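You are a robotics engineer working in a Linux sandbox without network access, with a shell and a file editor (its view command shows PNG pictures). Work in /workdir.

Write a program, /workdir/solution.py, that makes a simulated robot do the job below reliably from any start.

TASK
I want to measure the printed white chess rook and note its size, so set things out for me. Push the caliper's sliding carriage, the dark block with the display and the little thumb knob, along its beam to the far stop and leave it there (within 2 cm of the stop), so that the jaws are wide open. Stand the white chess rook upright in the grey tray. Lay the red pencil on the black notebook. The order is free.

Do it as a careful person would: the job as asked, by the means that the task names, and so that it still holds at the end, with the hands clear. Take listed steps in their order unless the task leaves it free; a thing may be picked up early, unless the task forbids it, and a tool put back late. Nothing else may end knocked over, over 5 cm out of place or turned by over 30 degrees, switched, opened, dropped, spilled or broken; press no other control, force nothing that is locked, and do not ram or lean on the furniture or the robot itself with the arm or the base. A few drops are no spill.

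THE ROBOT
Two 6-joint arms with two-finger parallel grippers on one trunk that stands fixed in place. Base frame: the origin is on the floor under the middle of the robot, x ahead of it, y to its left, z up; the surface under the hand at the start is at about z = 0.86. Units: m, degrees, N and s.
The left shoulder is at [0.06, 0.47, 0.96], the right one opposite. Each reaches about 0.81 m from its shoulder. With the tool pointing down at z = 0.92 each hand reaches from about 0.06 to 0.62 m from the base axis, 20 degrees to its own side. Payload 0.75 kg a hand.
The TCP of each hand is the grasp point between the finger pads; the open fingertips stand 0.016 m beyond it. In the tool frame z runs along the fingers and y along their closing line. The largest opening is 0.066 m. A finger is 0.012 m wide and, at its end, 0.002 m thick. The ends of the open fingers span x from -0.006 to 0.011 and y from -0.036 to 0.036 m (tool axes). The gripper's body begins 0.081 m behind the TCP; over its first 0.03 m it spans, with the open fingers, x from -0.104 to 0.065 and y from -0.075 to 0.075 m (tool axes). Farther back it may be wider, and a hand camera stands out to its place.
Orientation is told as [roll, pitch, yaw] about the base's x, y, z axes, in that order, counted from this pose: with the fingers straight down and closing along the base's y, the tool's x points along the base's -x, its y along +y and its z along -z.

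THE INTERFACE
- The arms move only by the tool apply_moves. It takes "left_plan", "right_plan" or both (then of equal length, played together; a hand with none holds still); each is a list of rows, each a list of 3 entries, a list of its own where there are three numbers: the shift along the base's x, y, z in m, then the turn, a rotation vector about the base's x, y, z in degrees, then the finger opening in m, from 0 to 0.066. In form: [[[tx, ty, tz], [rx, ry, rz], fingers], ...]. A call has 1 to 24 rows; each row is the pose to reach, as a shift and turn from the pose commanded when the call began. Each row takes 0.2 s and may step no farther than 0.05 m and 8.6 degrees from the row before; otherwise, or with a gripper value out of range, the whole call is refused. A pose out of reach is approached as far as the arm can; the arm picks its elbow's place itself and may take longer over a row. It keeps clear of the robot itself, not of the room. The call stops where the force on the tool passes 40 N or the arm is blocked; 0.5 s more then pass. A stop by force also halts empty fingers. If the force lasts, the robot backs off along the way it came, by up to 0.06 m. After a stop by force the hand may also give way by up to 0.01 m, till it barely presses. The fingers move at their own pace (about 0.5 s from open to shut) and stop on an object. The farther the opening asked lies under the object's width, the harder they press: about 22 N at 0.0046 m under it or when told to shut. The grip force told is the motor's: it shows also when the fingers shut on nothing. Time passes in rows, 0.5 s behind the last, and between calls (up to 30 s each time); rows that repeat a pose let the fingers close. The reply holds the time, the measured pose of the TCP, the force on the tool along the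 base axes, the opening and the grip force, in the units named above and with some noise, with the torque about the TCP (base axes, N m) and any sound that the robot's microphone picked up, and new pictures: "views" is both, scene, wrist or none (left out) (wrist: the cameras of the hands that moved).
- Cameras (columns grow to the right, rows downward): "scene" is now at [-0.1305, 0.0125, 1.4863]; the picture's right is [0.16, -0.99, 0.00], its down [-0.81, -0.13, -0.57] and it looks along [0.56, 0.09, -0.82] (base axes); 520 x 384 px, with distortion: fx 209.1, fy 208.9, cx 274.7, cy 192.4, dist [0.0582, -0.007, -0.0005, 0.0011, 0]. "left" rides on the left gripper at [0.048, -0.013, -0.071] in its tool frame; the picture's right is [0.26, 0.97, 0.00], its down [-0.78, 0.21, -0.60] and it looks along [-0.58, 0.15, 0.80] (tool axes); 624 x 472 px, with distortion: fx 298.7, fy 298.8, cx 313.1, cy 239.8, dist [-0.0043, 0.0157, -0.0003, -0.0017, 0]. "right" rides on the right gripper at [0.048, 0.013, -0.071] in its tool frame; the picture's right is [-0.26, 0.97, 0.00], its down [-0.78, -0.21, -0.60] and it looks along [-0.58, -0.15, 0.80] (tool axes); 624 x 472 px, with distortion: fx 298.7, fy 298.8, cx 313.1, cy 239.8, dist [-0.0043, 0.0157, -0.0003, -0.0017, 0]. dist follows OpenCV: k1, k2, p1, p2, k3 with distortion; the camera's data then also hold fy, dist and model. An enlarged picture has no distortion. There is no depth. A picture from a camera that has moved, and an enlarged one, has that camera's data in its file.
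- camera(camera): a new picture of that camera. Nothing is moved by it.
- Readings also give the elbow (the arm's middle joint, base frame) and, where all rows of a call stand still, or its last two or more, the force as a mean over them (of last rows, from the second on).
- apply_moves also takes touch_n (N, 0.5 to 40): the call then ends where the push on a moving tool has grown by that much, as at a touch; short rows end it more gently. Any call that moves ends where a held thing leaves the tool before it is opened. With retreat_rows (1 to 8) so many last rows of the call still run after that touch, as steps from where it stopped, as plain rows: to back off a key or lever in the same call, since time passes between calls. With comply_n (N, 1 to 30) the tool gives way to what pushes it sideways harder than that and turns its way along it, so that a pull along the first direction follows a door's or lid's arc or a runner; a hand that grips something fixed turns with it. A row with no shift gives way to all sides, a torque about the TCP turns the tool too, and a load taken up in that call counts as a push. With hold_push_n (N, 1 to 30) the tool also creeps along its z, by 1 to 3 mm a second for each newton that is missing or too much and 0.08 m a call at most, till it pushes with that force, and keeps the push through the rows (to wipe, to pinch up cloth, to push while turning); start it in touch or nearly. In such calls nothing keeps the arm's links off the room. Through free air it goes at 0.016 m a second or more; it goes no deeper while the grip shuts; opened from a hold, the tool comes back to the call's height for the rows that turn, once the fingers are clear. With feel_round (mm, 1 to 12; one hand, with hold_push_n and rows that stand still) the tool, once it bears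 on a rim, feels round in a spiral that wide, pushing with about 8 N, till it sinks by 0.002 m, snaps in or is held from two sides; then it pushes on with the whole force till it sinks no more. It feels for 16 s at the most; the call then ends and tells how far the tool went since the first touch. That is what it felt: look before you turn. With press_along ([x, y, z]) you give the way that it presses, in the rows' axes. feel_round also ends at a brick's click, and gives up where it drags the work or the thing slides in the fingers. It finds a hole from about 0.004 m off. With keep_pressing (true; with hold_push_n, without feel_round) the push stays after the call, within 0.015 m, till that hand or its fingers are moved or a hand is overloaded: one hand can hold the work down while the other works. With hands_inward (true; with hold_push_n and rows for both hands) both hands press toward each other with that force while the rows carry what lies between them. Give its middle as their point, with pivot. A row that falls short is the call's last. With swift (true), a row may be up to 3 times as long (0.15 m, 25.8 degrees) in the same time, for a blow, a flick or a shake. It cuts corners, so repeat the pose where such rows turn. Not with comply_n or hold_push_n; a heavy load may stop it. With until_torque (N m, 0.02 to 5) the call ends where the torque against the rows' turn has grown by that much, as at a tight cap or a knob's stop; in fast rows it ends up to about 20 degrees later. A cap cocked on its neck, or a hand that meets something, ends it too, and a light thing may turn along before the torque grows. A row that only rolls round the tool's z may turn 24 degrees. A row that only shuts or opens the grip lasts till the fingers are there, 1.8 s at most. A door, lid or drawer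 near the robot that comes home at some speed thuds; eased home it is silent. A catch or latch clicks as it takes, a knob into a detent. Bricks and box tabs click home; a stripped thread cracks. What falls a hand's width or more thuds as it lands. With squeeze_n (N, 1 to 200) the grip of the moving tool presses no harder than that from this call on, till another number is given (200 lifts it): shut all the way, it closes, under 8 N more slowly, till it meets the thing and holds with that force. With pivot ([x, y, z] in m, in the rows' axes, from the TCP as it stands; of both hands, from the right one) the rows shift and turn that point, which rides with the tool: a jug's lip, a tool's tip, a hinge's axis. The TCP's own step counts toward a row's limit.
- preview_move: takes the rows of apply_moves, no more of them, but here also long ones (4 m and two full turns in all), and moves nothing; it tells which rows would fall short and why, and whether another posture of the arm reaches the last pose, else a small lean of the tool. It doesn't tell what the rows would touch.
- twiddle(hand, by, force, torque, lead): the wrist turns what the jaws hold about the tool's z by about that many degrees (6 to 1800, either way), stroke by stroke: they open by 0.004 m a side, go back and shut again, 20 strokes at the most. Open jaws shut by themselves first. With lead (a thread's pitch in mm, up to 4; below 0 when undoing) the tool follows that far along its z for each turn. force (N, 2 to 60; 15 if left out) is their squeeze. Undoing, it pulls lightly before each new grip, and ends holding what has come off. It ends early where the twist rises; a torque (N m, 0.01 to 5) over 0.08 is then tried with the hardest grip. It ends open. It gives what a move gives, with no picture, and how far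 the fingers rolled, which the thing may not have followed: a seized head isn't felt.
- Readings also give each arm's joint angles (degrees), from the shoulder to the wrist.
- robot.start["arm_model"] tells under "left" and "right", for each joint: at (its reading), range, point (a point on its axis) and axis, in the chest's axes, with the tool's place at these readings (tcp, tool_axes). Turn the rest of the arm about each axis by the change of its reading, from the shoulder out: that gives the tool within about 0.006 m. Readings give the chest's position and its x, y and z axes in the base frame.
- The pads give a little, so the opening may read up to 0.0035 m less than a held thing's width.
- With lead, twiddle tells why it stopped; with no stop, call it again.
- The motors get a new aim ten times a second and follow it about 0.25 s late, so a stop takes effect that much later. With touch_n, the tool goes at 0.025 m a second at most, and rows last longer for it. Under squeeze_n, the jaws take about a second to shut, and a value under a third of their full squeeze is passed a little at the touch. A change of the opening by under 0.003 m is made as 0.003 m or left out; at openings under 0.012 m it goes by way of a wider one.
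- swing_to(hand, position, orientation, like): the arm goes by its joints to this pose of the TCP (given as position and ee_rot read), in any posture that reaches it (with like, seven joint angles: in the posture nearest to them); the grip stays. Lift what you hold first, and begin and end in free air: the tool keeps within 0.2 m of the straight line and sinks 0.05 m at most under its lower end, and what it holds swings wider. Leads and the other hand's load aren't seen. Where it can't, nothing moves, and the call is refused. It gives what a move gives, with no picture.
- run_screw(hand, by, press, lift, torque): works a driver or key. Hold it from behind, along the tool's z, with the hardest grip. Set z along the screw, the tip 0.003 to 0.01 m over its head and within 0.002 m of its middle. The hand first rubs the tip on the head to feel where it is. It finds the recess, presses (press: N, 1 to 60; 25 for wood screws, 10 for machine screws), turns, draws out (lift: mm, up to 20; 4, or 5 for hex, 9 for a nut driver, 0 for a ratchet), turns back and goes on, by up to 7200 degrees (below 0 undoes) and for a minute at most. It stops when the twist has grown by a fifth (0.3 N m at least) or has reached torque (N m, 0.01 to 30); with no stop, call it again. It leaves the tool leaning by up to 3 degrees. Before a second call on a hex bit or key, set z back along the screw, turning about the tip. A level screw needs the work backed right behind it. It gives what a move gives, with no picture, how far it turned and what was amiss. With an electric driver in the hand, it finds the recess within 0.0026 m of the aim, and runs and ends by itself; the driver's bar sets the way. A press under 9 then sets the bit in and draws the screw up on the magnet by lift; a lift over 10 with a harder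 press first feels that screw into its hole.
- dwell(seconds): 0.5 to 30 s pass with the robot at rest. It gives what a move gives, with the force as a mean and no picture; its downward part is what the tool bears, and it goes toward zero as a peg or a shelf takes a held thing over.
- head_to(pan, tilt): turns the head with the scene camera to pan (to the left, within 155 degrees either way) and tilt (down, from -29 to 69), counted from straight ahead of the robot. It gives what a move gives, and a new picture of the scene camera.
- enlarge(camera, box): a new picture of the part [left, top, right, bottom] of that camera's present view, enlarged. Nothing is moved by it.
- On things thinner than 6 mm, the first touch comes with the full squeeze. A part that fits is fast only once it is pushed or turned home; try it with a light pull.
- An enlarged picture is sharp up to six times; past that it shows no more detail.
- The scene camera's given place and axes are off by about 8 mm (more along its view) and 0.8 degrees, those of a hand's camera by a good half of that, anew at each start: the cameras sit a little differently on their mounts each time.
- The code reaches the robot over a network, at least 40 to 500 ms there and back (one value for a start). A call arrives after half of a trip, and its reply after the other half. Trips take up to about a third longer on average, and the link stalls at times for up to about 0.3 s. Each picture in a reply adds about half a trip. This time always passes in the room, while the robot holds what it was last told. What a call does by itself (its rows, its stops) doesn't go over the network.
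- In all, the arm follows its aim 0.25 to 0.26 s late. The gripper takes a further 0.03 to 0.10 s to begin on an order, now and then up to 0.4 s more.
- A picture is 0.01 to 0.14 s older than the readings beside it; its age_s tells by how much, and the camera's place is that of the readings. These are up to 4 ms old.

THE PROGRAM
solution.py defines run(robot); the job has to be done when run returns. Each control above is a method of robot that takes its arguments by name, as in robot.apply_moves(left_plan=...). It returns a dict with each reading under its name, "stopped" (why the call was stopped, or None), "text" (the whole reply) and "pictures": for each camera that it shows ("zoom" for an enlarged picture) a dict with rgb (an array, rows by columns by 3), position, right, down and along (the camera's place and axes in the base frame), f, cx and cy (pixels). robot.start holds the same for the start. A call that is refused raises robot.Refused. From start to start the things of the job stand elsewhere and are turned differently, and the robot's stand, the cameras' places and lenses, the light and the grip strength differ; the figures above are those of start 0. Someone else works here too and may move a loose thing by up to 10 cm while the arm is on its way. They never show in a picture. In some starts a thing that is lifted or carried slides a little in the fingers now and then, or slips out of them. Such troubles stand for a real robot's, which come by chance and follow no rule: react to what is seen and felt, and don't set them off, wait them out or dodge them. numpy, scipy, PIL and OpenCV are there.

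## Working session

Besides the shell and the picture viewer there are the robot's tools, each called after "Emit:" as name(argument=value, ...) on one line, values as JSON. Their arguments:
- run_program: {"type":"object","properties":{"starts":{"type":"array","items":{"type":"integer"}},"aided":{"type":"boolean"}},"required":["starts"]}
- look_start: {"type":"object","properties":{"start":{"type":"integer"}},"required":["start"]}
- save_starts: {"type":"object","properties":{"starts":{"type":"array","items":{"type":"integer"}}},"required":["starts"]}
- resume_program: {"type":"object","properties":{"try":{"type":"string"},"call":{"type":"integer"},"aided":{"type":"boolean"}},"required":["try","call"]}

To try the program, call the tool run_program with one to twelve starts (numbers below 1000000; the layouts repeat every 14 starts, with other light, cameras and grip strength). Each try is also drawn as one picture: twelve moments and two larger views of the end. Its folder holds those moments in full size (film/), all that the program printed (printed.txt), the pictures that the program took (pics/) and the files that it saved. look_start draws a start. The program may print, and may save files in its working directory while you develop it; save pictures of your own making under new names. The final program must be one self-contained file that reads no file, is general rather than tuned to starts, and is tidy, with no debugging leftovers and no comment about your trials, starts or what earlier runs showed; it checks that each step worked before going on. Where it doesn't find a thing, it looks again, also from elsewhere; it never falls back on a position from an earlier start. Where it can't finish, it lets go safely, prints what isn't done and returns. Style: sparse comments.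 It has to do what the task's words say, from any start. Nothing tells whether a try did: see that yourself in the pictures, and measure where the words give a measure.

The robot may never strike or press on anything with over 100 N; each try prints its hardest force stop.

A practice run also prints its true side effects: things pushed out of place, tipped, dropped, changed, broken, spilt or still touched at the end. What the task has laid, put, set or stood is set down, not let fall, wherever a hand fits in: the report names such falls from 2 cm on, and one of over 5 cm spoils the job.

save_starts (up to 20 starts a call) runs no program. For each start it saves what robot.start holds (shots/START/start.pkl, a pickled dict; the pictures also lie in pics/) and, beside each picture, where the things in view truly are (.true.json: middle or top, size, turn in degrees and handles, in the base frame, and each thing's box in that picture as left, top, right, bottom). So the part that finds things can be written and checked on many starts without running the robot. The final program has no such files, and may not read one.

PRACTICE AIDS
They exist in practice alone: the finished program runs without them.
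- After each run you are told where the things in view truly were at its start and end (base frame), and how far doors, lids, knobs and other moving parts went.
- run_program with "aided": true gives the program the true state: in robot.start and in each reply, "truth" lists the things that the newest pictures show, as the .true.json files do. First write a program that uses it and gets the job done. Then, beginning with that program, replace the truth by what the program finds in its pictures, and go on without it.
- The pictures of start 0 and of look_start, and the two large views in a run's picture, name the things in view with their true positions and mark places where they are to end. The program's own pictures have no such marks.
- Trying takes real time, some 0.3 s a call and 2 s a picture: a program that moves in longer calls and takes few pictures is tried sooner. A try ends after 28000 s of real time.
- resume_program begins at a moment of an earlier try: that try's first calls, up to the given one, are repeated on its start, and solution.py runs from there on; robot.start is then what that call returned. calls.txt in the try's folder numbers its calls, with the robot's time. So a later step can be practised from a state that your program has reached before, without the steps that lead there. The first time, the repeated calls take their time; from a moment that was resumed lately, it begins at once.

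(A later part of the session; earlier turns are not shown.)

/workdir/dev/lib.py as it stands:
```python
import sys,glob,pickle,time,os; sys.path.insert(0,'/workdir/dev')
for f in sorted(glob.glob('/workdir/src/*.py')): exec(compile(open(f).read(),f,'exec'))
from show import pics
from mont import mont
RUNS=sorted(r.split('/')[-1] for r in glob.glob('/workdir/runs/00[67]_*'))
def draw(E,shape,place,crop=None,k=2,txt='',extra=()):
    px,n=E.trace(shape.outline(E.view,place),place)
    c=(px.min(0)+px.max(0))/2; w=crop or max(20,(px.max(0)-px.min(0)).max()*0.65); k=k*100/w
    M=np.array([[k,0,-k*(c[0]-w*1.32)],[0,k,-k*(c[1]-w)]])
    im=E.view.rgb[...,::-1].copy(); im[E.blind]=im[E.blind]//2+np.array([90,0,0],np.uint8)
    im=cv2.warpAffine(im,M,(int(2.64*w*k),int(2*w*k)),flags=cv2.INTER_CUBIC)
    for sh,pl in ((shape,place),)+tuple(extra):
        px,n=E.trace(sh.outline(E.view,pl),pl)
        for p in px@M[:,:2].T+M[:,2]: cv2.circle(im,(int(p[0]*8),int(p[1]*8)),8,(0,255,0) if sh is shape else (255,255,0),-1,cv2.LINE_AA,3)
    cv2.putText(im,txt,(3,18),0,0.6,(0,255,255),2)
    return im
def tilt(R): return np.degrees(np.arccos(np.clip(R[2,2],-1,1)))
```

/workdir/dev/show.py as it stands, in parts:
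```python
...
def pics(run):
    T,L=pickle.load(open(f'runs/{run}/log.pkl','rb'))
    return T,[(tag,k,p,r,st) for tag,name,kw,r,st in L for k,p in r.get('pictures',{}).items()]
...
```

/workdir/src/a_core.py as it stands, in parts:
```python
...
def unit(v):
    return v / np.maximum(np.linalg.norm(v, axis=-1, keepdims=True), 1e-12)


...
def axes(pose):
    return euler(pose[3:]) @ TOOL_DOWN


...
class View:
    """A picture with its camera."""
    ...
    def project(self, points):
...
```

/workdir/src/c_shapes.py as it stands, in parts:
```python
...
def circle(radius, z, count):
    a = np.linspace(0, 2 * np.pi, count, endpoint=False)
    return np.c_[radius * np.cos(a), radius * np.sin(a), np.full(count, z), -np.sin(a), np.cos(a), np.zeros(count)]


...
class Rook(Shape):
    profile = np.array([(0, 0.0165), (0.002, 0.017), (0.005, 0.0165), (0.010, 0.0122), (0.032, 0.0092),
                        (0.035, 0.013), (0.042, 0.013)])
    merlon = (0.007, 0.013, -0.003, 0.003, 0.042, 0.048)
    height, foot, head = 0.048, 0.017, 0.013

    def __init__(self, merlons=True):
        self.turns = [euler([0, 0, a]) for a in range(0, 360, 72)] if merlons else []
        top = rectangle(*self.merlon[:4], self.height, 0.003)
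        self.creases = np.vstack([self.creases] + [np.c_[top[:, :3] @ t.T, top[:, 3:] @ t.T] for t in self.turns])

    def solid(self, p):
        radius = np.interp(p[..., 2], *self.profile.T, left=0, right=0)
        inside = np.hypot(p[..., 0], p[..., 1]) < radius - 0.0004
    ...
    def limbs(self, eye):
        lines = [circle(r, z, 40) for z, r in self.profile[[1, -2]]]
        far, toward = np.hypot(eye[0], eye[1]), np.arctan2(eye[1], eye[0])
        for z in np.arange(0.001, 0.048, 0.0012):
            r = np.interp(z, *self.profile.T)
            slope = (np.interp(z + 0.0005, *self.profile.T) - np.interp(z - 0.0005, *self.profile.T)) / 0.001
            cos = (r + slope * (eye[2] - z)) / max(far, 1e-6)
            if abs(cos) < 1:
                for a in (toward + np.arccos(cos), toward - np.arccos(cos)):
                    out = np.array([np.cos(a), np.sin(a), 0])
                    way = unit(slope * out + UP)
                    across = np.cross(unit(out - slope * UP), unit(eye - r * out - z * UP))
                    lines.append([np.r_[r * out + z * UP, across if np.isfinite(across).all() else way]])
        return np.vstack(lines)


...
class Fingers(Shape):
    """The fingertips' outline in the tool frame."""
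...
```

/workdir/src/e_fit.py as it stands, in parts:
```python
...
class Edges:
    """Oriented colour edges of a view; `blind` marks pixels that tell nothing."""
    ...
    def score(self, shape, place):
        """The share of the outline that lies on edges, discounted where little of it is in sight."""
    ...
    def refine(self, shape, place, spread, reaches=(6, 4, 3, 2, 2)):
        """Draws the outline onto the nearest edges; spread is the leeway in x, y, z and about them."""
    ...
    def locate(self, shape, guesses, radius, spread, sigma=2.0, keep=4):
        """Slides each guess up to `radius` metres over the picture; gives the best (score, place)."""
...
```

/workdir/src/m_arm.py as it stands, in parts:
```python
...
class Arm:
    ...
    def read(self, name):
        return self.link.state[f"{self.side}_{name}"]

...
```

```bash
cd /workdir; cat dev/collect.py dev/show.py dev/t2.py dev/t3.py dev/t5.py dev/mont.py; head -c 5000 layouts.txt
```

```text
import pickle
LOG=[]
class Link:
    def __init__(s,robot): s.robot=robot; s.state=robot.start; s.tag=''
    def call(s,name,**kw):
        r=getattr(s.robot,name)(**kw)
        if 'left_position' in r: s.state=r
        LOG.append((s.tag,name,kw,r,s.state if r is not s.state else None))
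        return r
def run(robot):
    L=Link(robot); A={s:Arm(L,s) for s in SHOULDER}
    LOG.append(('start','',{},robot.start,None))
    T={t['name']:t for t in robot.start['truth'] if 'centre' in t}
    def snap(a,tag):
        L.tag=tag; L.call('camera',camera=a.side); L.tag=''
    try:
        for s,a in A.items(): a.move(shifted(a.pose,[0,0,0.05]),PARK[s])
        L.tag='scene'; r=L.call('head_to',pan=6,tilt=45); v=View(r['pictures']['scene'])
        T.update({t['name']:t for t in r['truth'] if 'centre' in t})
        for y0,y1 in((-0.45,-0.06),(-0.12,0.28),(0.2,0.66)):
            u=v.project([[x,y,z] for x in(0.16,0.74) for y in(y0,y1) for z in (0.86,0.9)])
            L.tag='survey'; r=L.call('enlarge',camera='scene',box=[int(k) for k in np.r_[u.min(0),u.max(0)]])
            T.update({t['name']:t for t in r['truth'] if 'centre' in t})
        for n in('chess rook','parts tray'):
            u=v.project(T[n]['centre']); w=v.f[0]*0.17
            L.tag='zoom '+n; L.call('enlarge',camera='scene',box=[int(k) for k in np.r_[u-[w,.74*w],u+[w,.74*w]]])
        L.tag=''
        rook=np.array(T['chess rook']['centre']); rook[2]=0.898
        tray=np.array(T['parts tray']['centre']); tray[2]=0.902
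        best=[]
        for s in A:
            for pitch in range(0,-55,-5):
                c=0; ps=[]
                for X in(rook,tray):
                    o=[np.r_[X,0,pitch,bearing(X-SHOULDER[s])+d] for d in range(-60,61,10)]
                    k=[max(strain(s,p),strain(s,shifted(p,0.05*UP))) for p in o]
                    c+=min(k); ps.append(o[int(np.argmin(k))])
                best.append((c+(pitch/30)**2,s,ps))
        c,s,(pk,pl)=min(best,key=lambda b:b[0]); a=A[s]
        back=lambda p,d,u: shifted(p,-d*axes(p)[:,2]+u*UP)
        a.move(back(pk,0.09,0.06),back(pk,0.09,0)); a.settle(back(pk,0.09,0)); snap(a,'rook far')
        a.settle(back(pk,0.04,0.008)); snap(a,'rook near')
        a.move(back(pk,0.09,0.03),back(pl,0.13,-0.01)); a.settle(back(pl,0.13,-0.01)); snap(a,'tray far')
        a.opening=0.024; a.settle(back(pl,0,0.04)); snap(a,'tray near')
        a.opening=WIDE; a.move(shifted(back(pl,0.1,0.1),0),PARK[s])
        a=A['right']; c=np.array(T['caliper slider']['centre'])
        a.move(np.r_[c+0.2*UP,0,0,90],np.r_[c+0.11*UP,0,0,90]); a.settle(np.r_[c+0.11*UP,0,0,90]); snap(a,'cal far')
        a.settle(np.r_[c+0.045*UP,0,0,90]); snap(a,'cal near')
        a.move(np.r_[c+0.2*UP,0,0,90],PARK['right'])
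        a=A['left']; c=np.array(T['pencil']['centre']); out=bearing(c-SHOULDER['left']); yaw=out+wrap(T['pencil']['yaw']-out,180)
        pitch=next((p for p in range(0,-40,-5) if strain('left',np.r_[c+0.12*UP,0,p,yaw])<2),-30)
        q=np.r_[c,0,pitch,yaw]; q=shifted(q,-0.13*axes(q)[:,2]+0.03*axes(q)[:,0]); a.move(q); a.settle(q); snap(a,'pen far')
        a.opening=0.035; a.settle(np.r_[c+0.045*UP,0,pitch,yaw]); snap(a,'pen near')
        n=np.array(T['notebook']['centre']); out=bearing(n-SHOULDER['left']); yaw2=out+wrap(T['notebook']['yaw']+90-out,180)
        a.opening=WIDE; a.move(np.r_[c+0.14*UP,0,pitch,yaw],np.r_[n+0.22*UP-0.07*heading(yaw2),0,0,yaw2]); snap(a,'book far')
        a.opening=0.008; a.settle(np.r_[n+0.06*UP,0,pitch,yaw2]); snap(a,'book near')
        L.tag='book scene'; u=v.project(n); w=v.f[0]*0.25
        L.call('enlarge',camera='scene',box=[int(k) for k in np.r_[u-[w,.74*w],u+[w,.74*w]]])
    finally:
        pickle.dump((T,LOG),open('log.pkl','wb'))
import sys,pickle,cv2,numpy as np
sys.path.insert(0,'dev')
from mont import mont
def pics(run):
    T,L=pickle.load(open(f'runs/{run}/log.pkl','rb'))
    return T,[(tag,k,p,r,st) for tag,name,kw,r,st in L for k,p in r.get('pictures',{}).items()]
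if __name__=='__main__':
    out,cols,w,tags=sys.argv[1],int(sys.argv[2]),int(sys.argv[3]),sys.argv[4].split(',')
    ims=[]
    for run in sys.argv[5:]:
        for tag,k,p,r,st in pics(run)[1]:
            if any(tag.startswith(t) for t in tags):
                i=np.ascontiguousarray(p['rgb'][...,::-1]); cv2.putText(i,f'{run} {tag} {i.shape[:2]}',(4,18),0,0.6,(0,255,255),1); ims.append(i)
    mont(out,ims,cols,w)
import sys,glob; sys.path.insert(0,'dev')
exec(open('src/a_core.py').read())
from show import pics
def mosaic(pictures):
    f=max(p['f'] for p in pictures)
    lo=np.min([-np.array([p['cx'],p['cy']])/p['f'] for p in pictures],0)
    hi=np.max([(np.array(p['rgb'].shape[1::-1])-[p['cx'],p['cy']])/p['f'] for p in pictures],0)
    size=tuple(int(k) for k in (hi-lo)*f); out=np.zeros((size[1],size[0],3),np.uint8)
    for p in sorted(pictures,key=lambda p:p['f']):
        k=f/p['f']; M=np.array([[k,0,-lo[0]*f-k*p['cx']],[0,k,-lo[1]*f-k*p['cy']]])
        cv2.warpAffine(p['rgb'],M,size,out,cv2.INTER_LINEAR,cv2.BORDER_TRANSPARENT)
    return dict(pictures[0],rgb=out,f=f,cx=-lo[0]*f,cy=-lo[1]*f)
RUNS=sorted(r.split('/')[1] for r in glob.glob('runs/00[67]_*'))
if __name__=='__main__':
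  rows=[]
  for run in RUNS:
    T,P=pics(run); v=View(mosaic([p for t,k,p,r,s in P if t=='survey']))
    xs=np.arange(0.72,0.16,-0.002); ys=np.arange(0.62,-0.42,-0.002)
    u=v.project(np.stack(np.broadcast_arrays(xs[:,None],ys[None],0.86),-1)).astype(np.float32)
    o=cv2.remap(cv2.GaussianBlur(v.rgb,(0,0),0.8),u[...,0],u[...,1],cv2.INTER_LINEAR)
    l=np.log(o+12.); warm=l[...,0]-l[...,2]; red=l[...,0]-l[...,1]
    w0,r0=np.median(warm[80:230,120:]),np.median(red[80:230,120:])
    def at(X): 
        k=v.project(X).astype(int); c=np.log(v.rgb[k[1]-2:k[1]+3,k[0]-2:k[0]+3].reshape(-1,3).mean(0)+12); return np.round([c.mean()-np.median(l[80:230,120:].mean(-1)),c[0]-c[2]-w0,c[0]-c[1]-r0],2)
    print(run,[int(p['f']) for t,k,p,r,s in P if t=='survey'],'wood',round(w0,2),round(r0,2),np.percentile(warm[150:230,250:]-w0,[10,90]).round(2),'book',at(np.array(T['notebook']['centre'])),'tray',at(np.array(T['parts tray']['centre'])))
    m=np.clip(np.stack([(w0-warm)*500,(red-r0)*600,(l.mean(-1)-np.median(l[80:230,120:].mean(-1)))*600],-1),0,255).astype(np.uint8)
    rows.append(np.hstack([o[...,::-1],m]))
  cv2.imwrite('v/a.png',np.vstack([np.hstack([rows[i],rows[j]]) for i,j in((0,9),(10,13))]))
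import sys,glob; sys.path.insert(0,'dev')
from t2 import *
def toolview(p,r,side):
    v=View(p); q=np.r_[r[side+'_position'],r[side+'_ee_rot']]; A=axes(q)
    v.origin=(v.origin-q[:3])@A; v.axes=A.T@v.axes; return v
if __name__=='__main__':
  out=[]
  for side,tags in(('right',['cal near']),('left',['pen far']),('left',['pen near']),('left',['book near'])):
    can=None
    for run in RUNS:
        for t,k,p,r,s in pics(run)[1]:
            if t in tags:
                g=cv2.GaussianBlur(p['rgb'],(0,0),1).max(-1); big=cv2.resize(g,None,fx=1,fy=1)
                if can is None or run=='007_start14': can0=p['rgb'][...,::-1].copy()
                if can is None: can=np.zeros(g.shape,bool); v=toolview(p,s,side); print(side,v.origin.round(4),v.axes.round(3).tolist())
                m=(g<(125 if t!='book near' else 55)).astype(np.uint8); can|=(m-cv2.erode(m,np.ones((3,3))))>0
    can0[can&(np.arange(472)[:,None]>120)]=(0,255,0) if t!='book near' else can0[can&(np.arange(472)[:,None]>120)]
    out.append(can0[60:])
  cv2.imwrite('v/a.png',np.vstack([np.hstack(out[:2]),np.hstack(out[2:])]))
from lib import *
def mk(x):
    Rook.profile=np.array([(0,x[0]),(x[1],x[2]),(x[3],x[4]),(x[5],x[6]),(x[7],x[8]),(x[9],x[10]),(0.048,x[10])])
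    Rook.merlon=(x[11],x[12],-x[13],x[13],0.048,x[14]); Rook.height=x[14]
    return Rook()
x=np.array([17,3,17,6,16,12,12.3,38,9.2,41,13,7,13,3,54])/1000
S=mk(x); D=[]
for run in RUNS:
    T,P=pics(run)
    for t,k,p,r,s in P:
        if t in('zoom chess rook','rook near','rook far'):
            E=Edges(View(p)); c=np.array(T['chess rook']['centre'])*[1,1,0]+TABLE*UP
            sp=np.array([.005,.005,0,0,0,8] if t[0]=='z' else [.01,.01,.01,3,3,8])
            d=unit(c-E.view.origin)
            sc,pl=E.locate(S,[(c+d*q,euler([0,0,a])) for a in range(0,72,9) for q in ([0] if t[0]=='z' else [-.01,0,.01])],0.04,sp)
            if sc>0.5: D.append([E,pl,sp,t,run,c])
            else: print('low',run,t,round(sc,2))
def total(S): return np.mean([E.score(S,pl) for E,pl,*_ in D])
for it in range(6):
    st=0.0008 if it<3 else 0.0003
    for i in range(len(x)):
        best=(total(mk(x)),0)
        for d in(-st,st):
            y=x.copy(); y[i]+=d*(1 if i in(1,3,5,7,9,14) else 0.4)
            best=max(best,(total(mk(y)),y[i]-x[i]))
        x[i]+=best[1]
    S=mk(x)
    for d in D: d[1]=d[0].refine(S,d[1],d[2],(3,2,2))
    print(round(total(S),3),(x*1000).round(1))
mont('v/a.png',[draw(E,S,pl,txt=f'{run} {t} {E.score(S,pl):.2f}') for E,pl,sp,t,run,c in D[3:11]],4,468)
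for E,pl,sp,t,run,c in D: print(run[4:],t[-4:],round(E.score(S,pl),2),((pl[0]-c)*1000).round(),round(tilt(pl[1]),1),end=' | ')
import sys,cv2,numpy as np
def mont(out,files,cols=3,w=624):
    ims=[cv2.imread(f) if isinstance(f,str) else f for f in files]
    h=int(w*472/624)
    ims=[cv2.resize(i,(w,h),interpolation=cv2.INTER_AREA if i.shape[1]>w else cv2.INTER_CUBIC) for i in ims]
    for i,f in zip(ims,files):
        if isinstance(f,str): cv2.putText(i,'/'.join(f.split('/')[-3:]).replace('pics/','').replace('.png',''),(4,14),0,0.45,(0,255,255),1)
    while len(ims)%cols: ims.append(np.zeros_like(ims[0]))
    cv2.imwrite(out,np.vstack([np.hstack(ims[r:r+cols]) for r in range(0,len(ims),cols)]))
if __name__=='__main__':
    mont(sys.argv[1],sys.argv[4:],int(sys.argv[2]),int(sys.argv[3]))
== 0 [0.2959, 0.194, 1.1231] [0.2865, -0.0436, 1.0585] [9.3, 55.5] [-0.1305  0.0125  1.4863] 209.1 298.7 [0.0001, 0.0001, 0.96]
    caliper slider [0.323, -0.159, 0.868] None None  [[0.32, -0.145, 0.869]] [0.0, 1.0, 0.0] 0.0 [0.0, 0.12]
    chess rook [0.501, 0.023, 0.884] [0.034, 0.034, 0.048] 158.0 0    
    parts tray_top [0.553, 0.16, 0.864] [0.114, 0.084] 76.0     
    pencil [0.265, 0.093, 0.864] [0.172, 0.008, 0.008] -137.0 0    
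    notebook [0.377, 0.451, 0.866] [0.155, 0.21, 0.013] 22.0 0    
    caliper [0.34, -0.095, 0.862] [0.21, 0.056, 0.004] 90.0 0    
    corner bracket [0.515, -0.08, 0.88] [0.05, 0.036, 0.04] 106.0 0    
    chess pawn [0.565, -0.035, 0.882] [0.03, 0.03, 0.045] -55.0 0    
    tinned lamp board [0.565, -0.15, 0.866] [0.07, 0.05, 0.013] -86.0 0    
    bearing drawer [0.394, -0.005, 0.715] None None  [[0.198, -0.005, 0.75]] [-1.0, 0.0, 0.0] 0.0 [0.0, 0.336]
    parts tray [0.553, 0.16, 0.874] [0.12, 0.09, 0.028] 76.0 0    
    pasted sensor board [0.565, -0.25, 0.866] [0.07, 0.05, 0.013] -96.0 0    
    soldering iron [0.591, 0.3, 0.899] [0.018, 0.188, 0.018] -90.0 0    
    soldering iron rest [0.625, 0.3, 0.883] [0.05, 0.12, 0.046] -90.0 0    
    kit cup [0.545, 0.47, 0.888] [0.084, 0.084, 0.055] 90.0 0    
== 1 [0.3845, 0.2937, 1.0596] [0.2778, -0.0827, 1.0591] [10.3, 57.7] [-0.1334  0.0133  1.4834] 217.8 298.7 [-0.0, -0.0, 0.9601]
    caliper slider [0.323, -0.209, 0.868] None None  [[0.32, -0.195, 0.869]] [0.0, 1.0, 0.0] 0.0 [0.0, 0.12]
    chess rook [0.545, -0.023, 0.884] [0.034, 0.034, 0.048] 47.0 0    
    parts tray_top [0.49, 0.173, 0.864] [0.114, 0.084] 1.0     
    pencil [0.34, 0.063, 0.864] [0.172, 0.008, 0.008] -68.0 0    
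    notebook [0.341, 0.45, 0.866] [0.155, 0.21, 0.013] -140.0 0    
    caliper [0.34, -0.145, 0.862] [0.21, 0.056, 0.004] 90.0 0    
    parts tray [0.49, 0.173, 0.874] [0.12, 0.09, 0.028] 1.0 0    
    kit cup [0.545, 0.42, 0.888] [0.084, 0.084, 0.055] 90.0 0    
    soldering iron [0.591, 0.25, 0.899] [0.018, 0.188, 0.018] -90.0 0    
    soldering iron rest [0.625, 0.25, 0.883] [0.05, 0.12, 0.046] -90.0 0    
    corner bracket [0.515, -0.13, 0.88] [0.05, 0.036, 0.04] 106.0 0    
    nut cup [0.545, 0.53, 0.89] [0.076, 0.076, 0.06] 90.0 0    
    chess pawn [0.565, -0.085, 0.882] [0.03, 0.03, 0.045] -55.0 0    
    bearing drawer [0.394, -0.055, 0.715] None None  [[0.198, -0.055, 0.75]] [-1.0, 0.0, 0.0] 0.0 [0.0, 0.336]
    tinned lamp board [0.565, -0.2, 0.866] [0.07, 0.05, 0.013] -86.0 0    
    solder reel [0.695, 0.38, 0.874] [0.056, 0.056, 0.028] 90.0 0    
== 2 [0.2678, 0.1127, 1.0962] [0.3151, -0.1624, 1.0873] [-1.1, 51.9] [-0.1253 -0.0016  1.4914] 253.0 298.7 [-0.0, -0.0001, 0.96]
    caliper slider [0.373, -0.259, 0.868] None None  [[0.37, -0.245, 0.869]] [0.0, 1.0, 0.0] 0.0 [0.0, 0.12]
    chess rook [0.519, -0.071, 0.884] [0.034, 0.034, 0.048] -147.0 0    
    parts tray_top [0.636, 0.074, 0.864] [0.114, 0.084] 158.0     
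    pencil [0.429, 0.05, 0.864] [0.172, 0.008, 0.008] 76.0 0    
    notebook [0.408, 0.282, 0.866] [0.155, 0.21, 0.013] 114.0 0    
    caliper [0.39, -0.195, 0.862] [0.21, 0.056, 0.004] 90.0 0    
    corner bracket [0.565, -0.18, 0.88] [0.05, 0.036, 0.04] 106.0 0    
    chess pawn [0.615, -0.135, 0.882] [0.03, 0.03, 0.045] -55.0 0    
    tinned lamp board [0.615, -0.25, 0.866] [0.07, 0.05, 0.013] -86.0 0    
    bearing drawer [0.444, -0.105, 0.715] None None  [[0.248, -0.105, 0.75]] [-1.0, 0.0, 0.0] 0.0 [0.0, 0.336]
    pasted sensor board [0.615, -0.35, 0.866] [0.07, 0.05, 0.013] -96.0 0    
    parts tray [0.636, 0.074, 0.874] [0.12, 0.09, 0.028] 158.0 0    
== 3 [0.3524, 0.2258, 1.0594] [0.2843, -0.0559, 1.0576] [12.8, 44.5] [-0.12    0.0197  1.5024] 263.8 298.7 [-0.0, -0.0, 0.9599]
    caliper slider [0.323, -0.209, 0.868] None None  [[0.32, -0.195, 0.869]] [0.0, 1.0, 0.0] 0.0 [0.0, 0.12]
    chess rook [0.441, 0.013, 0.884] [0.034, 0.034, 0.048] -116.0 0    
    parts tray_top [0.502, 0.135, 0.864] [0.114, 0.084] 109.0     
    pencil [0.248, 0.061, 0.864] [0.172, 0.008, 0.008] -105.0 0    
    notebook [0.358, 0.422, 0.866] [0.155, 0.21, 0.013] -4.0 0    
    caliper [0.34, -0.145, 0.862] [0.21, 0.056, 0.004] 90.0 0    
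    parts tray [0.502, 0.135, 0.874] [0.12, 0.09, 0.028] 109.0 0    
    corner bracket [0.515, -0.13, 0.88] [0.05, 0.036, 0.04] 106.0 0    
    soldering iron [0.591, 0.25, 0.899] [0.018, 0.188, 0.018] -90.0 0    
    kit cup [0.545, 0.42, 0.888] [0.084, 0.084, 0.055] 90.0 0    
    soldering iron rest [0.625, 0.25, 0.883] [0.05, 0.12, 0.046] -90.0 0    
    chess pawn [0.565, -0.085, 0.882] [0.03, 0.03, 0.045] -55.0 0    
    bearing drawer [0.394, -0.055, 0.715] None None  [[0.198, -0.055, 0.75]] [-1.0, 0.0, 0.0] 0.0 [0.0, 0.336]
    tinned lamp board [0.565, -0.2, 0.866] [0.07, 0.05, 0.013] -86.0 0    
    nut cup [0.545, 0.53, 0.89] [0.076, 0.076, 0.06] 90.0 0    
    hand tool drawer [0.394, 0.435, 0.715] None None  [[0.198, 0.435, 0.75]] [-1.0, 0.0, 0.0] 0.0 [0.0, 0.336]
=
```

View /workdir/start0/pics/000_scene.png

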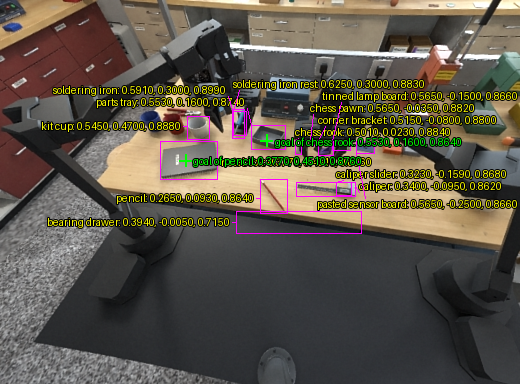

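```bash
cd /workdir; python3 dev/show.py v/a.png 4 468 "rook far,rook near,tray far,tray near,cal far,cal near,pen far,pen near,book far,book near,book scene,zoom chess" 007_start14; ls v
```

```text
a.png
b.png
scenes0.png
scenes1.png
```

View /workdir/v/a.png

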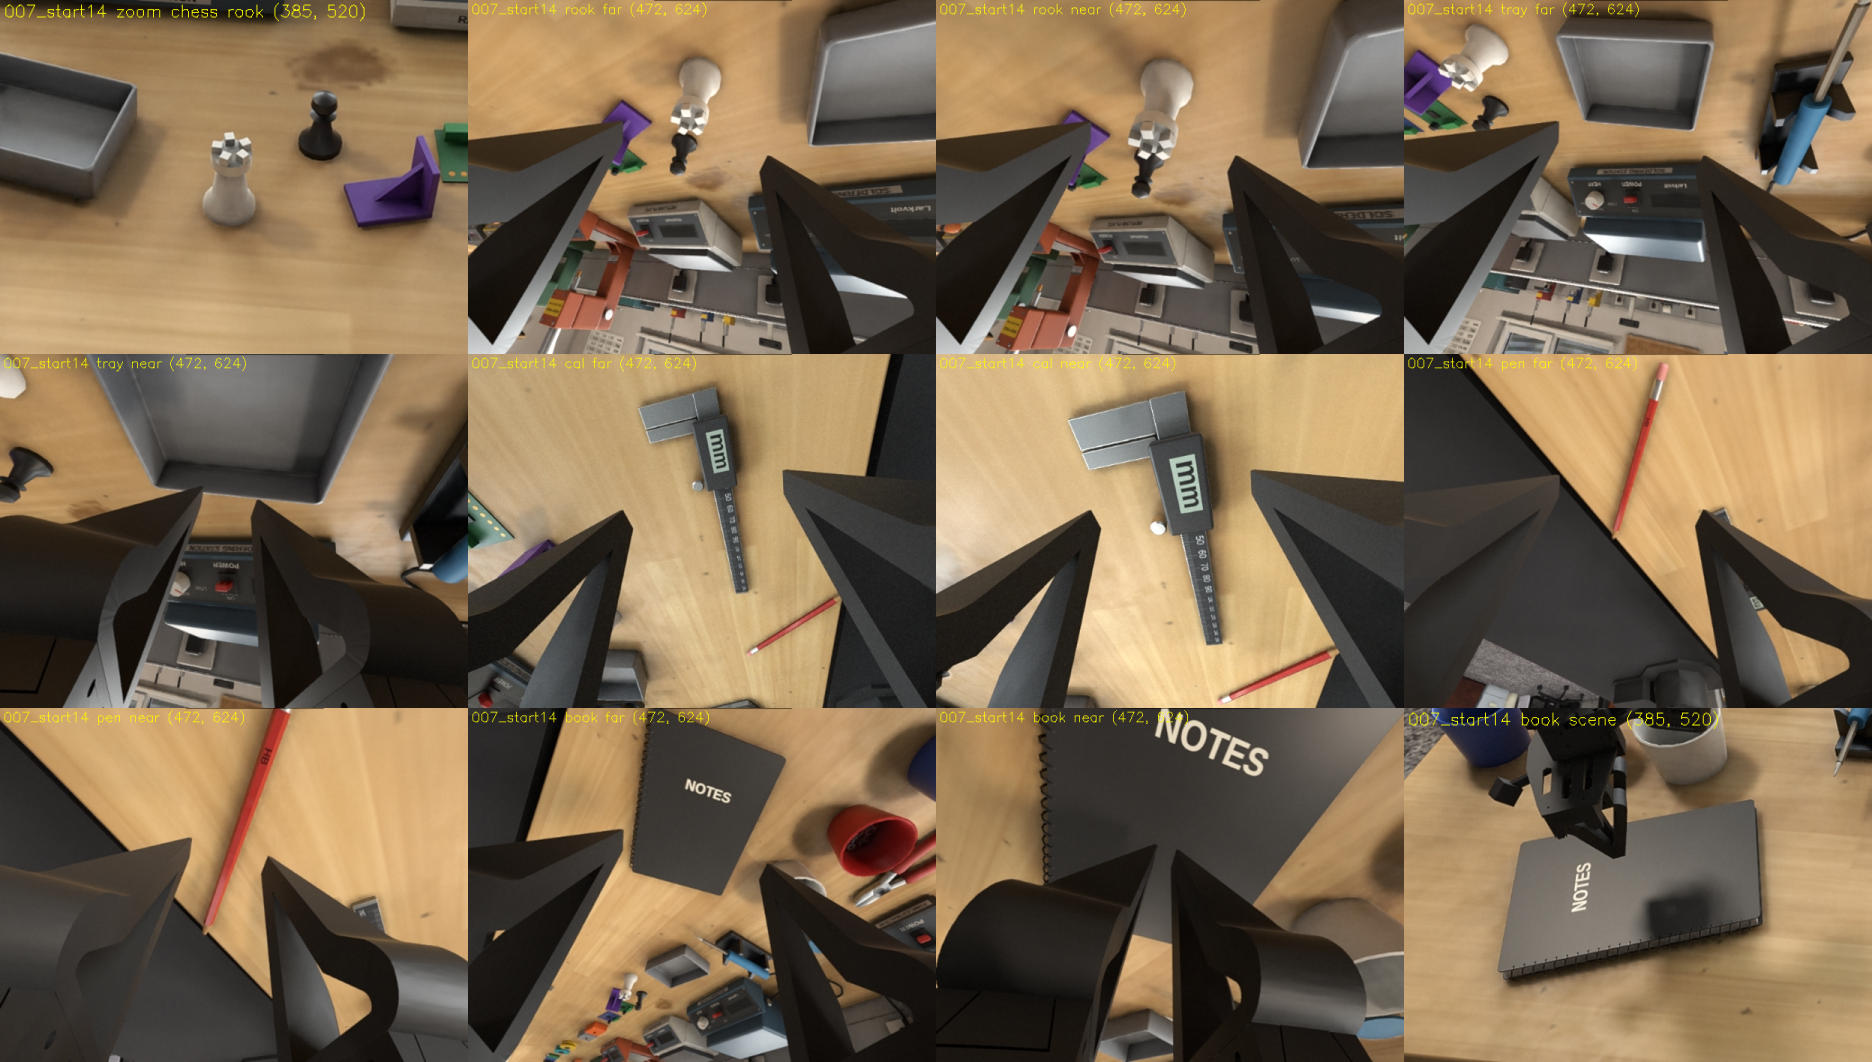

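```bash
cd /workdir; python3 - <<'E'
import re
s=open('src/c_shapes.py').read()
s=s.replace('''    profile = np.array([(0, 0.0165), (0.002, 0.017), (0.005, 0.0165), (0.010, 0.0122), (0.032, 0.0092),
                        (0.035, 0.013), (0.042, 0.013)])
    merlon = (0.007, 0.013, -0.003, 0.003, 0.042, 0.048)
    height, foot, head = 0.048, 0.017, 0.013
''','''    profile = np.array([(0, 0.017), (0.0052, 0.0171), (0.0079, 0.0164), (0.0114, 0.0121), (0.0364, 0.009),
                        (0.0397, 0.0131), (0.048, 0.0131)])
    merlon = (0.0064, 0.0125, -0.0027, 0.0027, 0.048, 0.054)
    height, foot, head = 0.054, 0.017, 0.013
''')
s=s.replace("self.profile[[1, -2]]]","self.profile[[0, -2]]]")
open('src/c_shapes.py','w').write(s)
E
cat > dev/t6.py <<'E'
from lib import *
def toolview(p,r,side):
    v=View(p); q=np.r_[r[side+'_position'],r[side+'_ee_rot']]; A=axes(q)
    v.origin=(v.origin-q[:3])@A; v.axes=A.T@v.axes; return v
if __name__=='__main__':
    ims=[]
    T,P=pics('007_start14')
    for t,k,p,r,s in P:
        if t in('cal near','pen near','book near','tray near'):
            v=toolview(p,s,k); op=s[k+'_grip_width']
            im=cv2.resize(np.clip(255*(v.rgb[...,::-1]/255.)**0.6,0,255).astype(np.uint8),None,fx=1.5,fy=1.5,interpolation=cv2.INTER_CUBIC)
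            for q in v.project(Fingers(op).creases[:,:3]): cv2.circle(im,(int(q[0]*1.5),int(q[1]*1.5)),1,(0,255,0),-1)
            ims.append(im[150:])
            print(t,k,op,v.origin.round(4))
    cv2.imwrite('v/a.png',np.vstack([np.hstack(ims[:2]),np.hstack(ims[2:])]))
E
cd dev && cd .. && PYTHONPATH=dev python3 dev/t6.py
```

```text
Traceback (most recent call last):
  File "/workdir/dev/t6.py", line 1, in <module>
    from lib import *
  File "/workdir/dev/lib.py", line 2, in <module>
    for f in sorted(glob.glob('/workdir/src/*.py')): exec(compile(open(f).read(),f,'exec'))
                                                     ~~~~^^^^^^^^^^^^^^^^^^^^^^^^^^^^^^^^^^
  File "/workdir/src/a_core.py", line 5, in <module>
    import cv2
ModuleNotFoundError: No module named 'cv2'
```

```bash
cd /workdir; python3 dev/t6.py
```

```text
tray near left 0.0244 [ 0.048  -0.0122 -0.0714]
cal near right 0.0661 [ 0.0476  0.012  -0.0707]
pen near left 0.0348 [ 0.0483 -0.0132 -0.0713]
book near left 0.0087 [ 0.0484 -0.0125 -0.0714]
```

View /workdir/v/a.png

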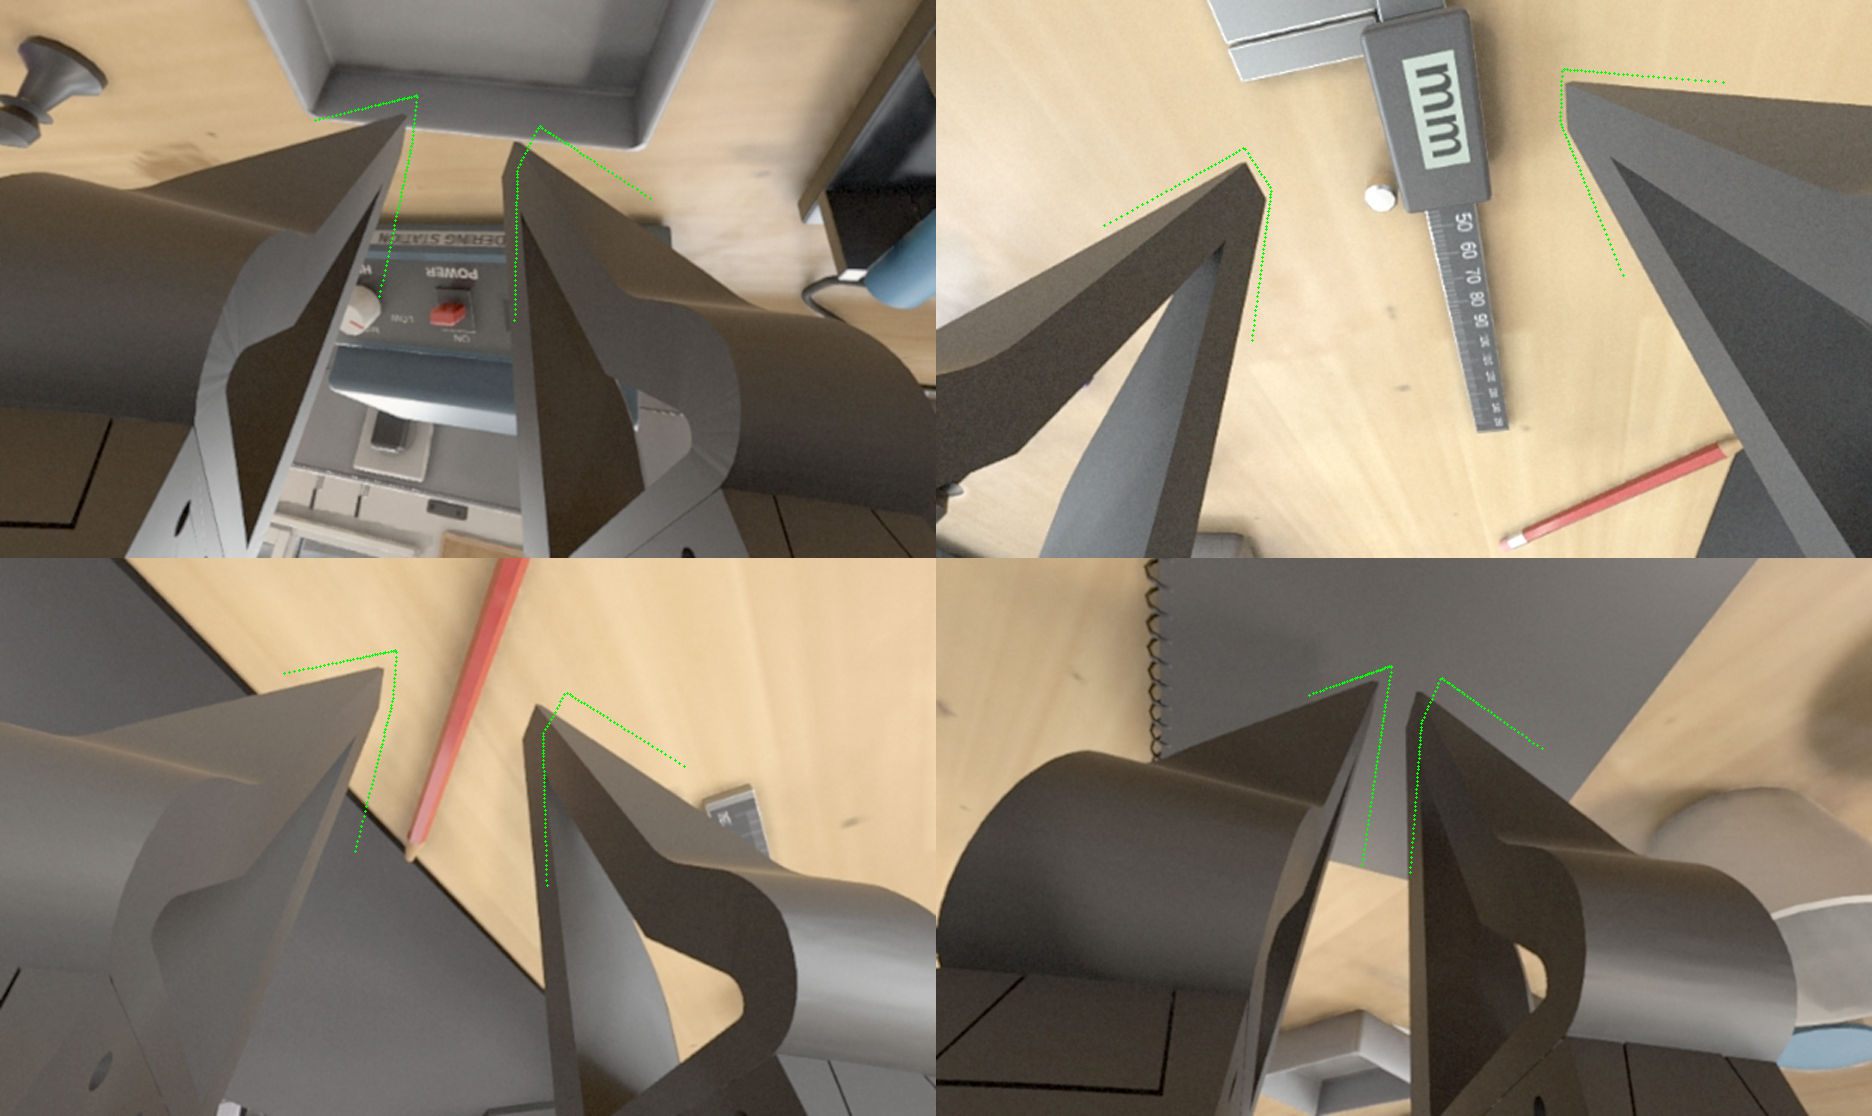

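```bash
cd /workdir; cat > dev/t7.py <<'E'
from lib import *
from t6 import toolview
for side in('left','right'):
    O=[];A=[]
    for i in range(20):
        s=pickle.load(open(f'shots/{i}/start.pkl','rb')); v=toolview(s['pictures'][side],s,side); O.append(v.origin); A.append(v.axes)
    m=Rotation.from_matrix(A).mean(); print(side,np.mean(O,0).round(5),np.std(O,0).round(5),m.as_matrix().T.round(4).tolist(),(m.inv()*Rotation.from_matrix(A)).as_rotvec(degrees=True).std(0).round(3), m.as_euler('xyz',degrees=True).round(2))
    O=[];A=[]
    for run in RUNS:
        for t,k,p,r,s in pics(run)[1]:
            if k==side and t!='start': v=toolview(p,s,side); O.append(v.origin); A.append(v.axes)
    print('  runs',np.mean(O,0).round(5),np.std(O,0).round(5),(m.inv()*Rotation.from_matrix(A)).as_rotvec(degrees=True).std(0).round(3))
s=pickle.load(open(f'shots/3/start.pkl','rb')); print({k:v for k,v in s['pictures']['left'].items() if k!='rgb'}); print(s['left_position'],s['left_ee_rot'],s['left_joint angles'])
T,L=pickle.load(open('runs/007_start14/log.pkl','rb'))
for tag,name,kw,r,st in L[8:24]:
    print(tag,name,len(kw.get('left_plan',[])),r.get('clock'),r.get('left_position'),r.get('left_ee_rot'),r.get('left_joint angles'),r.get('right_ee_rot'))
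E
python3 dev/t7.py
```

```text
left [ 0.04815 -0.01288 -0.0714 ] [0.00052 0.00046 0.00048] [[0.256, 0.9667, 0.0001], [-0.7758, 0.2055, -0.5966], [-0.5768, 0.1527, 0.8025]] [0.062 0.065 0.056] [-3.663e+01 -1.000e-02  7.517e+01]
  runs [ 0.04785 -0.01273 -0.07146] [0.00047 0.00058 0.00029] [0.056 0.074 0.06 ]
right [ 0.04827  0.01272 -0.07047] [0.00082 0.00075 0.00018] [[-0.2559, 0.9667, 0.0], [-0.7758, -0.2054, -0.5966], [-0.5768, -0.1527, 0.8025]] [0.067 0.056 0.053] [-36.63  -0.   104.83]
  runs [ 0.04812  0.01255 -0.07046] [0.00065 0.00091 0.00033] [0.051 0.044 0.085]
{'position': array([0.3048, 0.2121, 1.1308]), 'right': array([-0.2563,  0.9665,  0.0107]), 'down': array([0.7816, 0.2007, 0.5905]), 'along': array([ 0.5686,  0.1597, -0.8069]), 'f': 298.7, 'cx': 313.1, 'cy': 239.8, 'fy': 298.8, 'dist': array([-0.0043,  0.0157, -0.0003, -0.0017,  0.    ]), 'model': 'radial', 'age_s': 0.016}
[0.3524, 0.2258, 1.0594] [0.5, 0.5, 0.0] [39.9, 4.6, 0.0, 84.4, 0.0, 91.6, 39.8]
zoom parts tray enlarge 0 None None None None None
 apply_moves 24 17.0 [0.4745, 0.0517, 0.9966] [0.4, -24.8, -45.1] [45.4, 30.9, 0.0, 60.8, -0.5, 63.6, 0.5] [1.4, -0.4, -0.1]
 apply_moves 2 18.0 [0.4745, 0.0514, 0.9786] [0.4, -24.8, -45.1] [45.4, 31.2, 0.0, 63.8, -0.5, 60.3, 0.5] [1.4, -0.4, -0.1]
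 apply_moves 2 19.0 [0.4729, 0.0498, 0.9769] [-0.2, -24.7, -45.3] [45.4, 31.3, 0.0, 63.8, 0.2, 60.2, -0.1] [1.4, -0.4, -0.1]
 apply_moves 2 20.0 [0.4736, 0.0496, 0.977] [0.0, -24.9, -46.0] [45.4, 31.4, 0.0, 63.8, 0.3, 60.0, -0.7] [1.4, -0.4, -0.1]
 apply_moves 2 21.0 [0.4745, 0.0505, 0.9769] [0.1, -24.9, -45.6] [45.4, 31.4, 0.0, 63.8, 0.0, 60.0, -0.3] [1.4, -0.4, -0.1]
 apply_moves 2 22.0 [0.4737, 0.051, 0.9777] [0.1, -24.6, -45.5] [45.4, 31.4, 0.0, 63.5, 0.0, 60.6, -0.2] [1.4, -0.5, -0.1]
 apply_moves 2 23.0 [0.4748, 0.0503, 0.9795] [-0.1, -24.9, -45.0] [45.4, 31.4, 0.0, 63.3, 0.0, 60.6, 0.3] [1.4, -0.5, -0.1]
rook far camera 0 None None None None None
 apply_moves 5 24.8 [0.4885, 0.0366, 0.9458] [-0.1, -24.8, -45.0] [45.3, 36.9, 0.0, 60.2, -0.1, 58.1, 0.3] [1.4, -0.5, -0.1]
 apply_moves 2 25.8 [0.491, 0.0334, 0.947] [0.0, -26.1, -45.2] [45.4, 37.0, 0.0, 60.1, -0.1, 56.8, 0.2] [1.4, -0.5, -0.1]
 apply_moves 2 26.8 [0.4896, 0.0348, 0.9416] [0.1, -25.3, -45.5] [45.4, 37.2, 0.0, 60.6, 0.0, 56.9, -0.1] [1.4, -0.5, -0.1]
rook near camera 0 None None None None None
 apply_moves 9 29.4 [0.5063, 0.186, 0.9919] [0.2, -22.8, -32.8] [32.5, 19.3, 0.0, 79.8, -0.1, 58.1, -0.3] [1.4, -0.5, -0.1]
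 apply_moves 3 30.6 [0.5071, 0.1892, 1.0104] [-0.1, -25.0, -32.1] [32.1, 17.3, 0.0, 79.9, 0.1, 57.9, -0.1] [1.4, -0.5, -0.1]
tray far camera 0 None None None None None
```

```bash
cd /workdir; cat > dev/t8.py <<'E'
from lib import *
from t6 import toolview
def mk(x): Fingers.corners=np.array([(x[0],x[1],-0.014),(x[2],x[3],x[8]),(x[4],x[5],x[8]),(x[6],x[7],-0.019)])
x=np.array([16,14,10.5,1,-1,0,-12,0,16])/1000; mk(x)
D=[]; sp=np.array([.005,.005,.005,0,0,0]); I=np.eye(3)
for run in RUNS:
    for t,k,p,r,s in pics(run)[1]:
        if t in('cal near','cal far','pen near','pen far','tray near','rook near'):
            E=Edges(toolview(p,s,k)); op=s[k+'_grip_width']; d=unit(E.view.origin)
            sc,pl=E.locate(Fingers(op),[(d*q,I) for q in np.arange(-.009,.0091,.0015)],0.012,sp,keep=3)
            D.append([E,op,pl,run,k,t,sc])
D2=[d for d in D if d[6]>0.45]; print(len(D),len(D2))
def total():
    return np.mean([E.score(Fingers(op),pl) for E,op,pl,*_ in D2])
for it in range(7):
    st=0.0006 if it<3 else 0.0002
    for i in range(len(x)-1):
        mk(x); best=(total(),0)
        for d in(-st,st):
            y=x.copy(); y[i]+=d*(2 if i in (0,1,6) else 1); mk(y)
            best=max(best,(total(),y[i]-x[i]))
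        x[i]+=best[1]
    mk(x)
    for d in D2: d[2]=d[0].refine(Fingers(d[1]),d[2],sp,(3,2,2))
    print(round(total(),3),(x*1000).round(1),(np.mean([d[2][0] for d in D2],0)*1000).round(1))
last=None
for E,op,pl,run,k,t,sc in sorted(D,key=lambda d:d[3:5]):
    if (run,k)!=last: print('\n',run[4:],k,end=': '); last=(run,k)
    print(t[:1]+t[-4:],round(E.score(Fingers(op),pl),2),((E.view.origin-pl[0])*1000).round(1),end=' ')
E
python3 dev/t8.py
```

```text
84 83
0.768 [ 16.   14.    9.9   1.   -1.   -0.6 -10.8   0.6  16. ] [ 1.5 -0.2 -8. ]
0.797 [16.  14.   9.3  1.  -1.  -0.6 -9.6  0.6 16. ] [ 1.3 -0.3 -6.4]
0.842 [16.  12.8  9.3  1.  -1.  -0.6 -9.6  1.2 16. ] [ 0.8 -0.2 -4.4]
0.863 [16.  12.4  9.3  0.8 -0.8 -0.6 -9.2  1.2 16. ] [ 0.6 -0.2 -3.4]
0.878 [16.  12.   9.3  0.6 -0.6 -0.6 -9.2  1.4 16. ] [ 0.4 -0.2 -2.5]
0.884 [16.  11.6  9.1  0.4 -0.4 -0.4 -9.2  1.4 16. ] [ 0.2 -0.1 -1.5]
0.88 [16.  11.2  8.9  0.4 -0.4 -0.2 -9.2  1.6 16. ] [-0.1 -0.1 -0.2]

 start2 left: rnear 0.75 [ 49.  -12.4 -73.1] tnear 0.66 [ 44.5 -10.5 -61.7] p far 0.9 [ 48.9 -12.3 -72.7] pnear 0.92 [ 47.9 -12.1 -70. ] 
 start2 right: c far 0.95 [ 47.5  13.1 -71.5] cnear 0.96 [ 47.6  13.1 -71.5] 
 start8 left: p far 0.9 [ 46.7  -9.5 -68.2] pnear 0.94 [ 45.7  -9.4 -65.9] 
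 start8 right: rnear 0.6 [ 45.1  11.4 -71.1] tnear 0.72 [ 41.    9.6 -59.4] c far 0.88 [ 45.1  11.4 -70.6] cnear 0.88 [ 45.   11.5 -70.6] 
 start14 left: rnear 0.81 [ 53.  -10.  -75.6] tnear 0.72 [ 51.6  -9.6 -73.2] p far 0.83 [ 53.1 -10.  -76. ] pnear 0.94 [ 52.2  -9.7 -74.3] 
 start14 right: c far 0.91 [ 47.2  11.6 -67.5] cnear 0.93 [ 47.1  11.6 -67.5] 
 start15 left: rnear 0.76 [ 42.9 -13.7 -73.3] tnear 0.75 [ 39.  -11.6 -61.9] p far 0.95 [ 42.8 -13.8 -73. ] pnear 0.95 [ 41.9 -13.4 -70.6] 
 start15 right: c far 0.92 [ 45.7  14.1 -67.5] cnear 0.93 [ 45.7  14.  -67.5] 
 start17 left: rnear 0.94 [ 47.5  -9.7 -69.2] tnear 0.8 [ 45.5  -9.1 -64.6] p far 0.82 [ 47.7  -9.9 -69.4] pnear 0.92 [ 47.1  -9.8 -68.2] 
 start17 right: c far 0.96 [ 47.2  12.9 -72.9] cnear 0.96 [ 47.1  12.9 -72.9] 
 start18 left: p far 0.9 [ 42.5 -14.1 -70.2] pnear 0.94 [ 41.8 -13.8 -68.1] 
 start18 right: rnear 0.8 [ 50.7  12.  -74.7] tnear 0.83 [ 49.   11.4 -71.1] c far 0.95 [ 50.8  12.  -74.6] cnear 0.95 [ 50.8  11.9 -74.5] 
 start19 left: rnear 0.92 [ 50.1 -14.3 -72.6] tnear 0.68 [ 48.7 -14.  -70. ] p far 0.93 [ 50.1 -14.3 -72.6] pnear 0.95 [ 49.  -13.9 -70.3] 
 start19 right: c far 0.94 [ 53.4   9.4 -75.3] cnear 0.94 [ 53.4   9.3 -75.4] 
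 start20 left: rnear 0.84 [ 54.5 -17.  -70. ] tnear 0.89 [ 51.5 -16.  -64.2] p far 0.88 [ 54.5 -16.8 -69.8] pnear 0.93 [ 53.  -16.7 -67.4] 
 start20 right: c far 0.95 [ 49.    7.7 -76.3] cnear 0.95 [ 49.    7.6 -76.4] 
 start21 left: rnear 0.79 [ 52.1 -13.3 -75.4] tnear 0.67 [ 47.4 -11.3 -64. ] p far 0.86 [ 52.1 -13.3 -75.4] pnear 0.94 [ 51.  -13.  -72.9] 
 start21 right: c far 0.94 [ 45.9   8.4 -69.9] cnear 0.95 [ 45.9   8.4 -69.9] 
 start23 left: rnear 0.88 [ 45.1 -11.4 -76.2] tnear 0.7 [ 40.9  -9.7 -63.8] p far 0.93 [ 45.2 -11.6 -76.3] pnear 0.95 [ 44.5 -11.3 -74.2] 
 start23 right: c far 0.96 [ 46.6  12.6 -73.9] cnear 0.96 [ 46.6  12.6 -73.9] 
 start24 left: rnear 0.88 [ 49.4  -9.5 -68.9] tnear 0.8 [ 47.7  -9.2 -65.5] p far 0.87 [ 49.4  -9.5 -69.1] pnear 0.93 [ 48.5  -9.4 -67.3] 
 start24 right: c far 0.9 [ 42.6  12.2 -61.4] cnear 0.93 [ 42.6  12.2 -61.5] 
 start25 left: rnear 0.95 [ 52.8 -13.8 -80.8] tnear 0.69 [ 48.4 -11.9 -70.3] p far 0.94 [ 52.9 -13.6 -80.7] pnear 0.95 [ 51.9 -13.2 -78.6] 
 start25 right: c far 0.95 [ 46.4  16.5 -75.7] cnear 0.95 [ 46.4  16.3 -75.8] 
 start26 left: rnear 0.87 [ 48.8 -13.5 -67.2] tnear 0.78 [ 45.1 -11.8 -58.7] p far 0.87 [ 48.9 -13.4 -67.5] pnear 0.95 [ 47.7 -13.1 -65. ] 
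 start26 right: c far 0.95 [ 50.1  12.6 -73.9] cnear 0.95 [ 50.2  12.6 -73.8] 
 start27 left: rnear 0.73 [ 48.9 -13.7 -71.9] tnear 0.3 [ 44.3 -12.  -56.8] p far 0.84 [ 48.9 -13.6 -71.8] pnear 0.93 [ 47.7 -13.3 -68.9] 
 start27 right: c far 0.93 [ 53.9  17.3 -76.8] cnear 0.94 [ 53.9  17.4 -76.8] 
```

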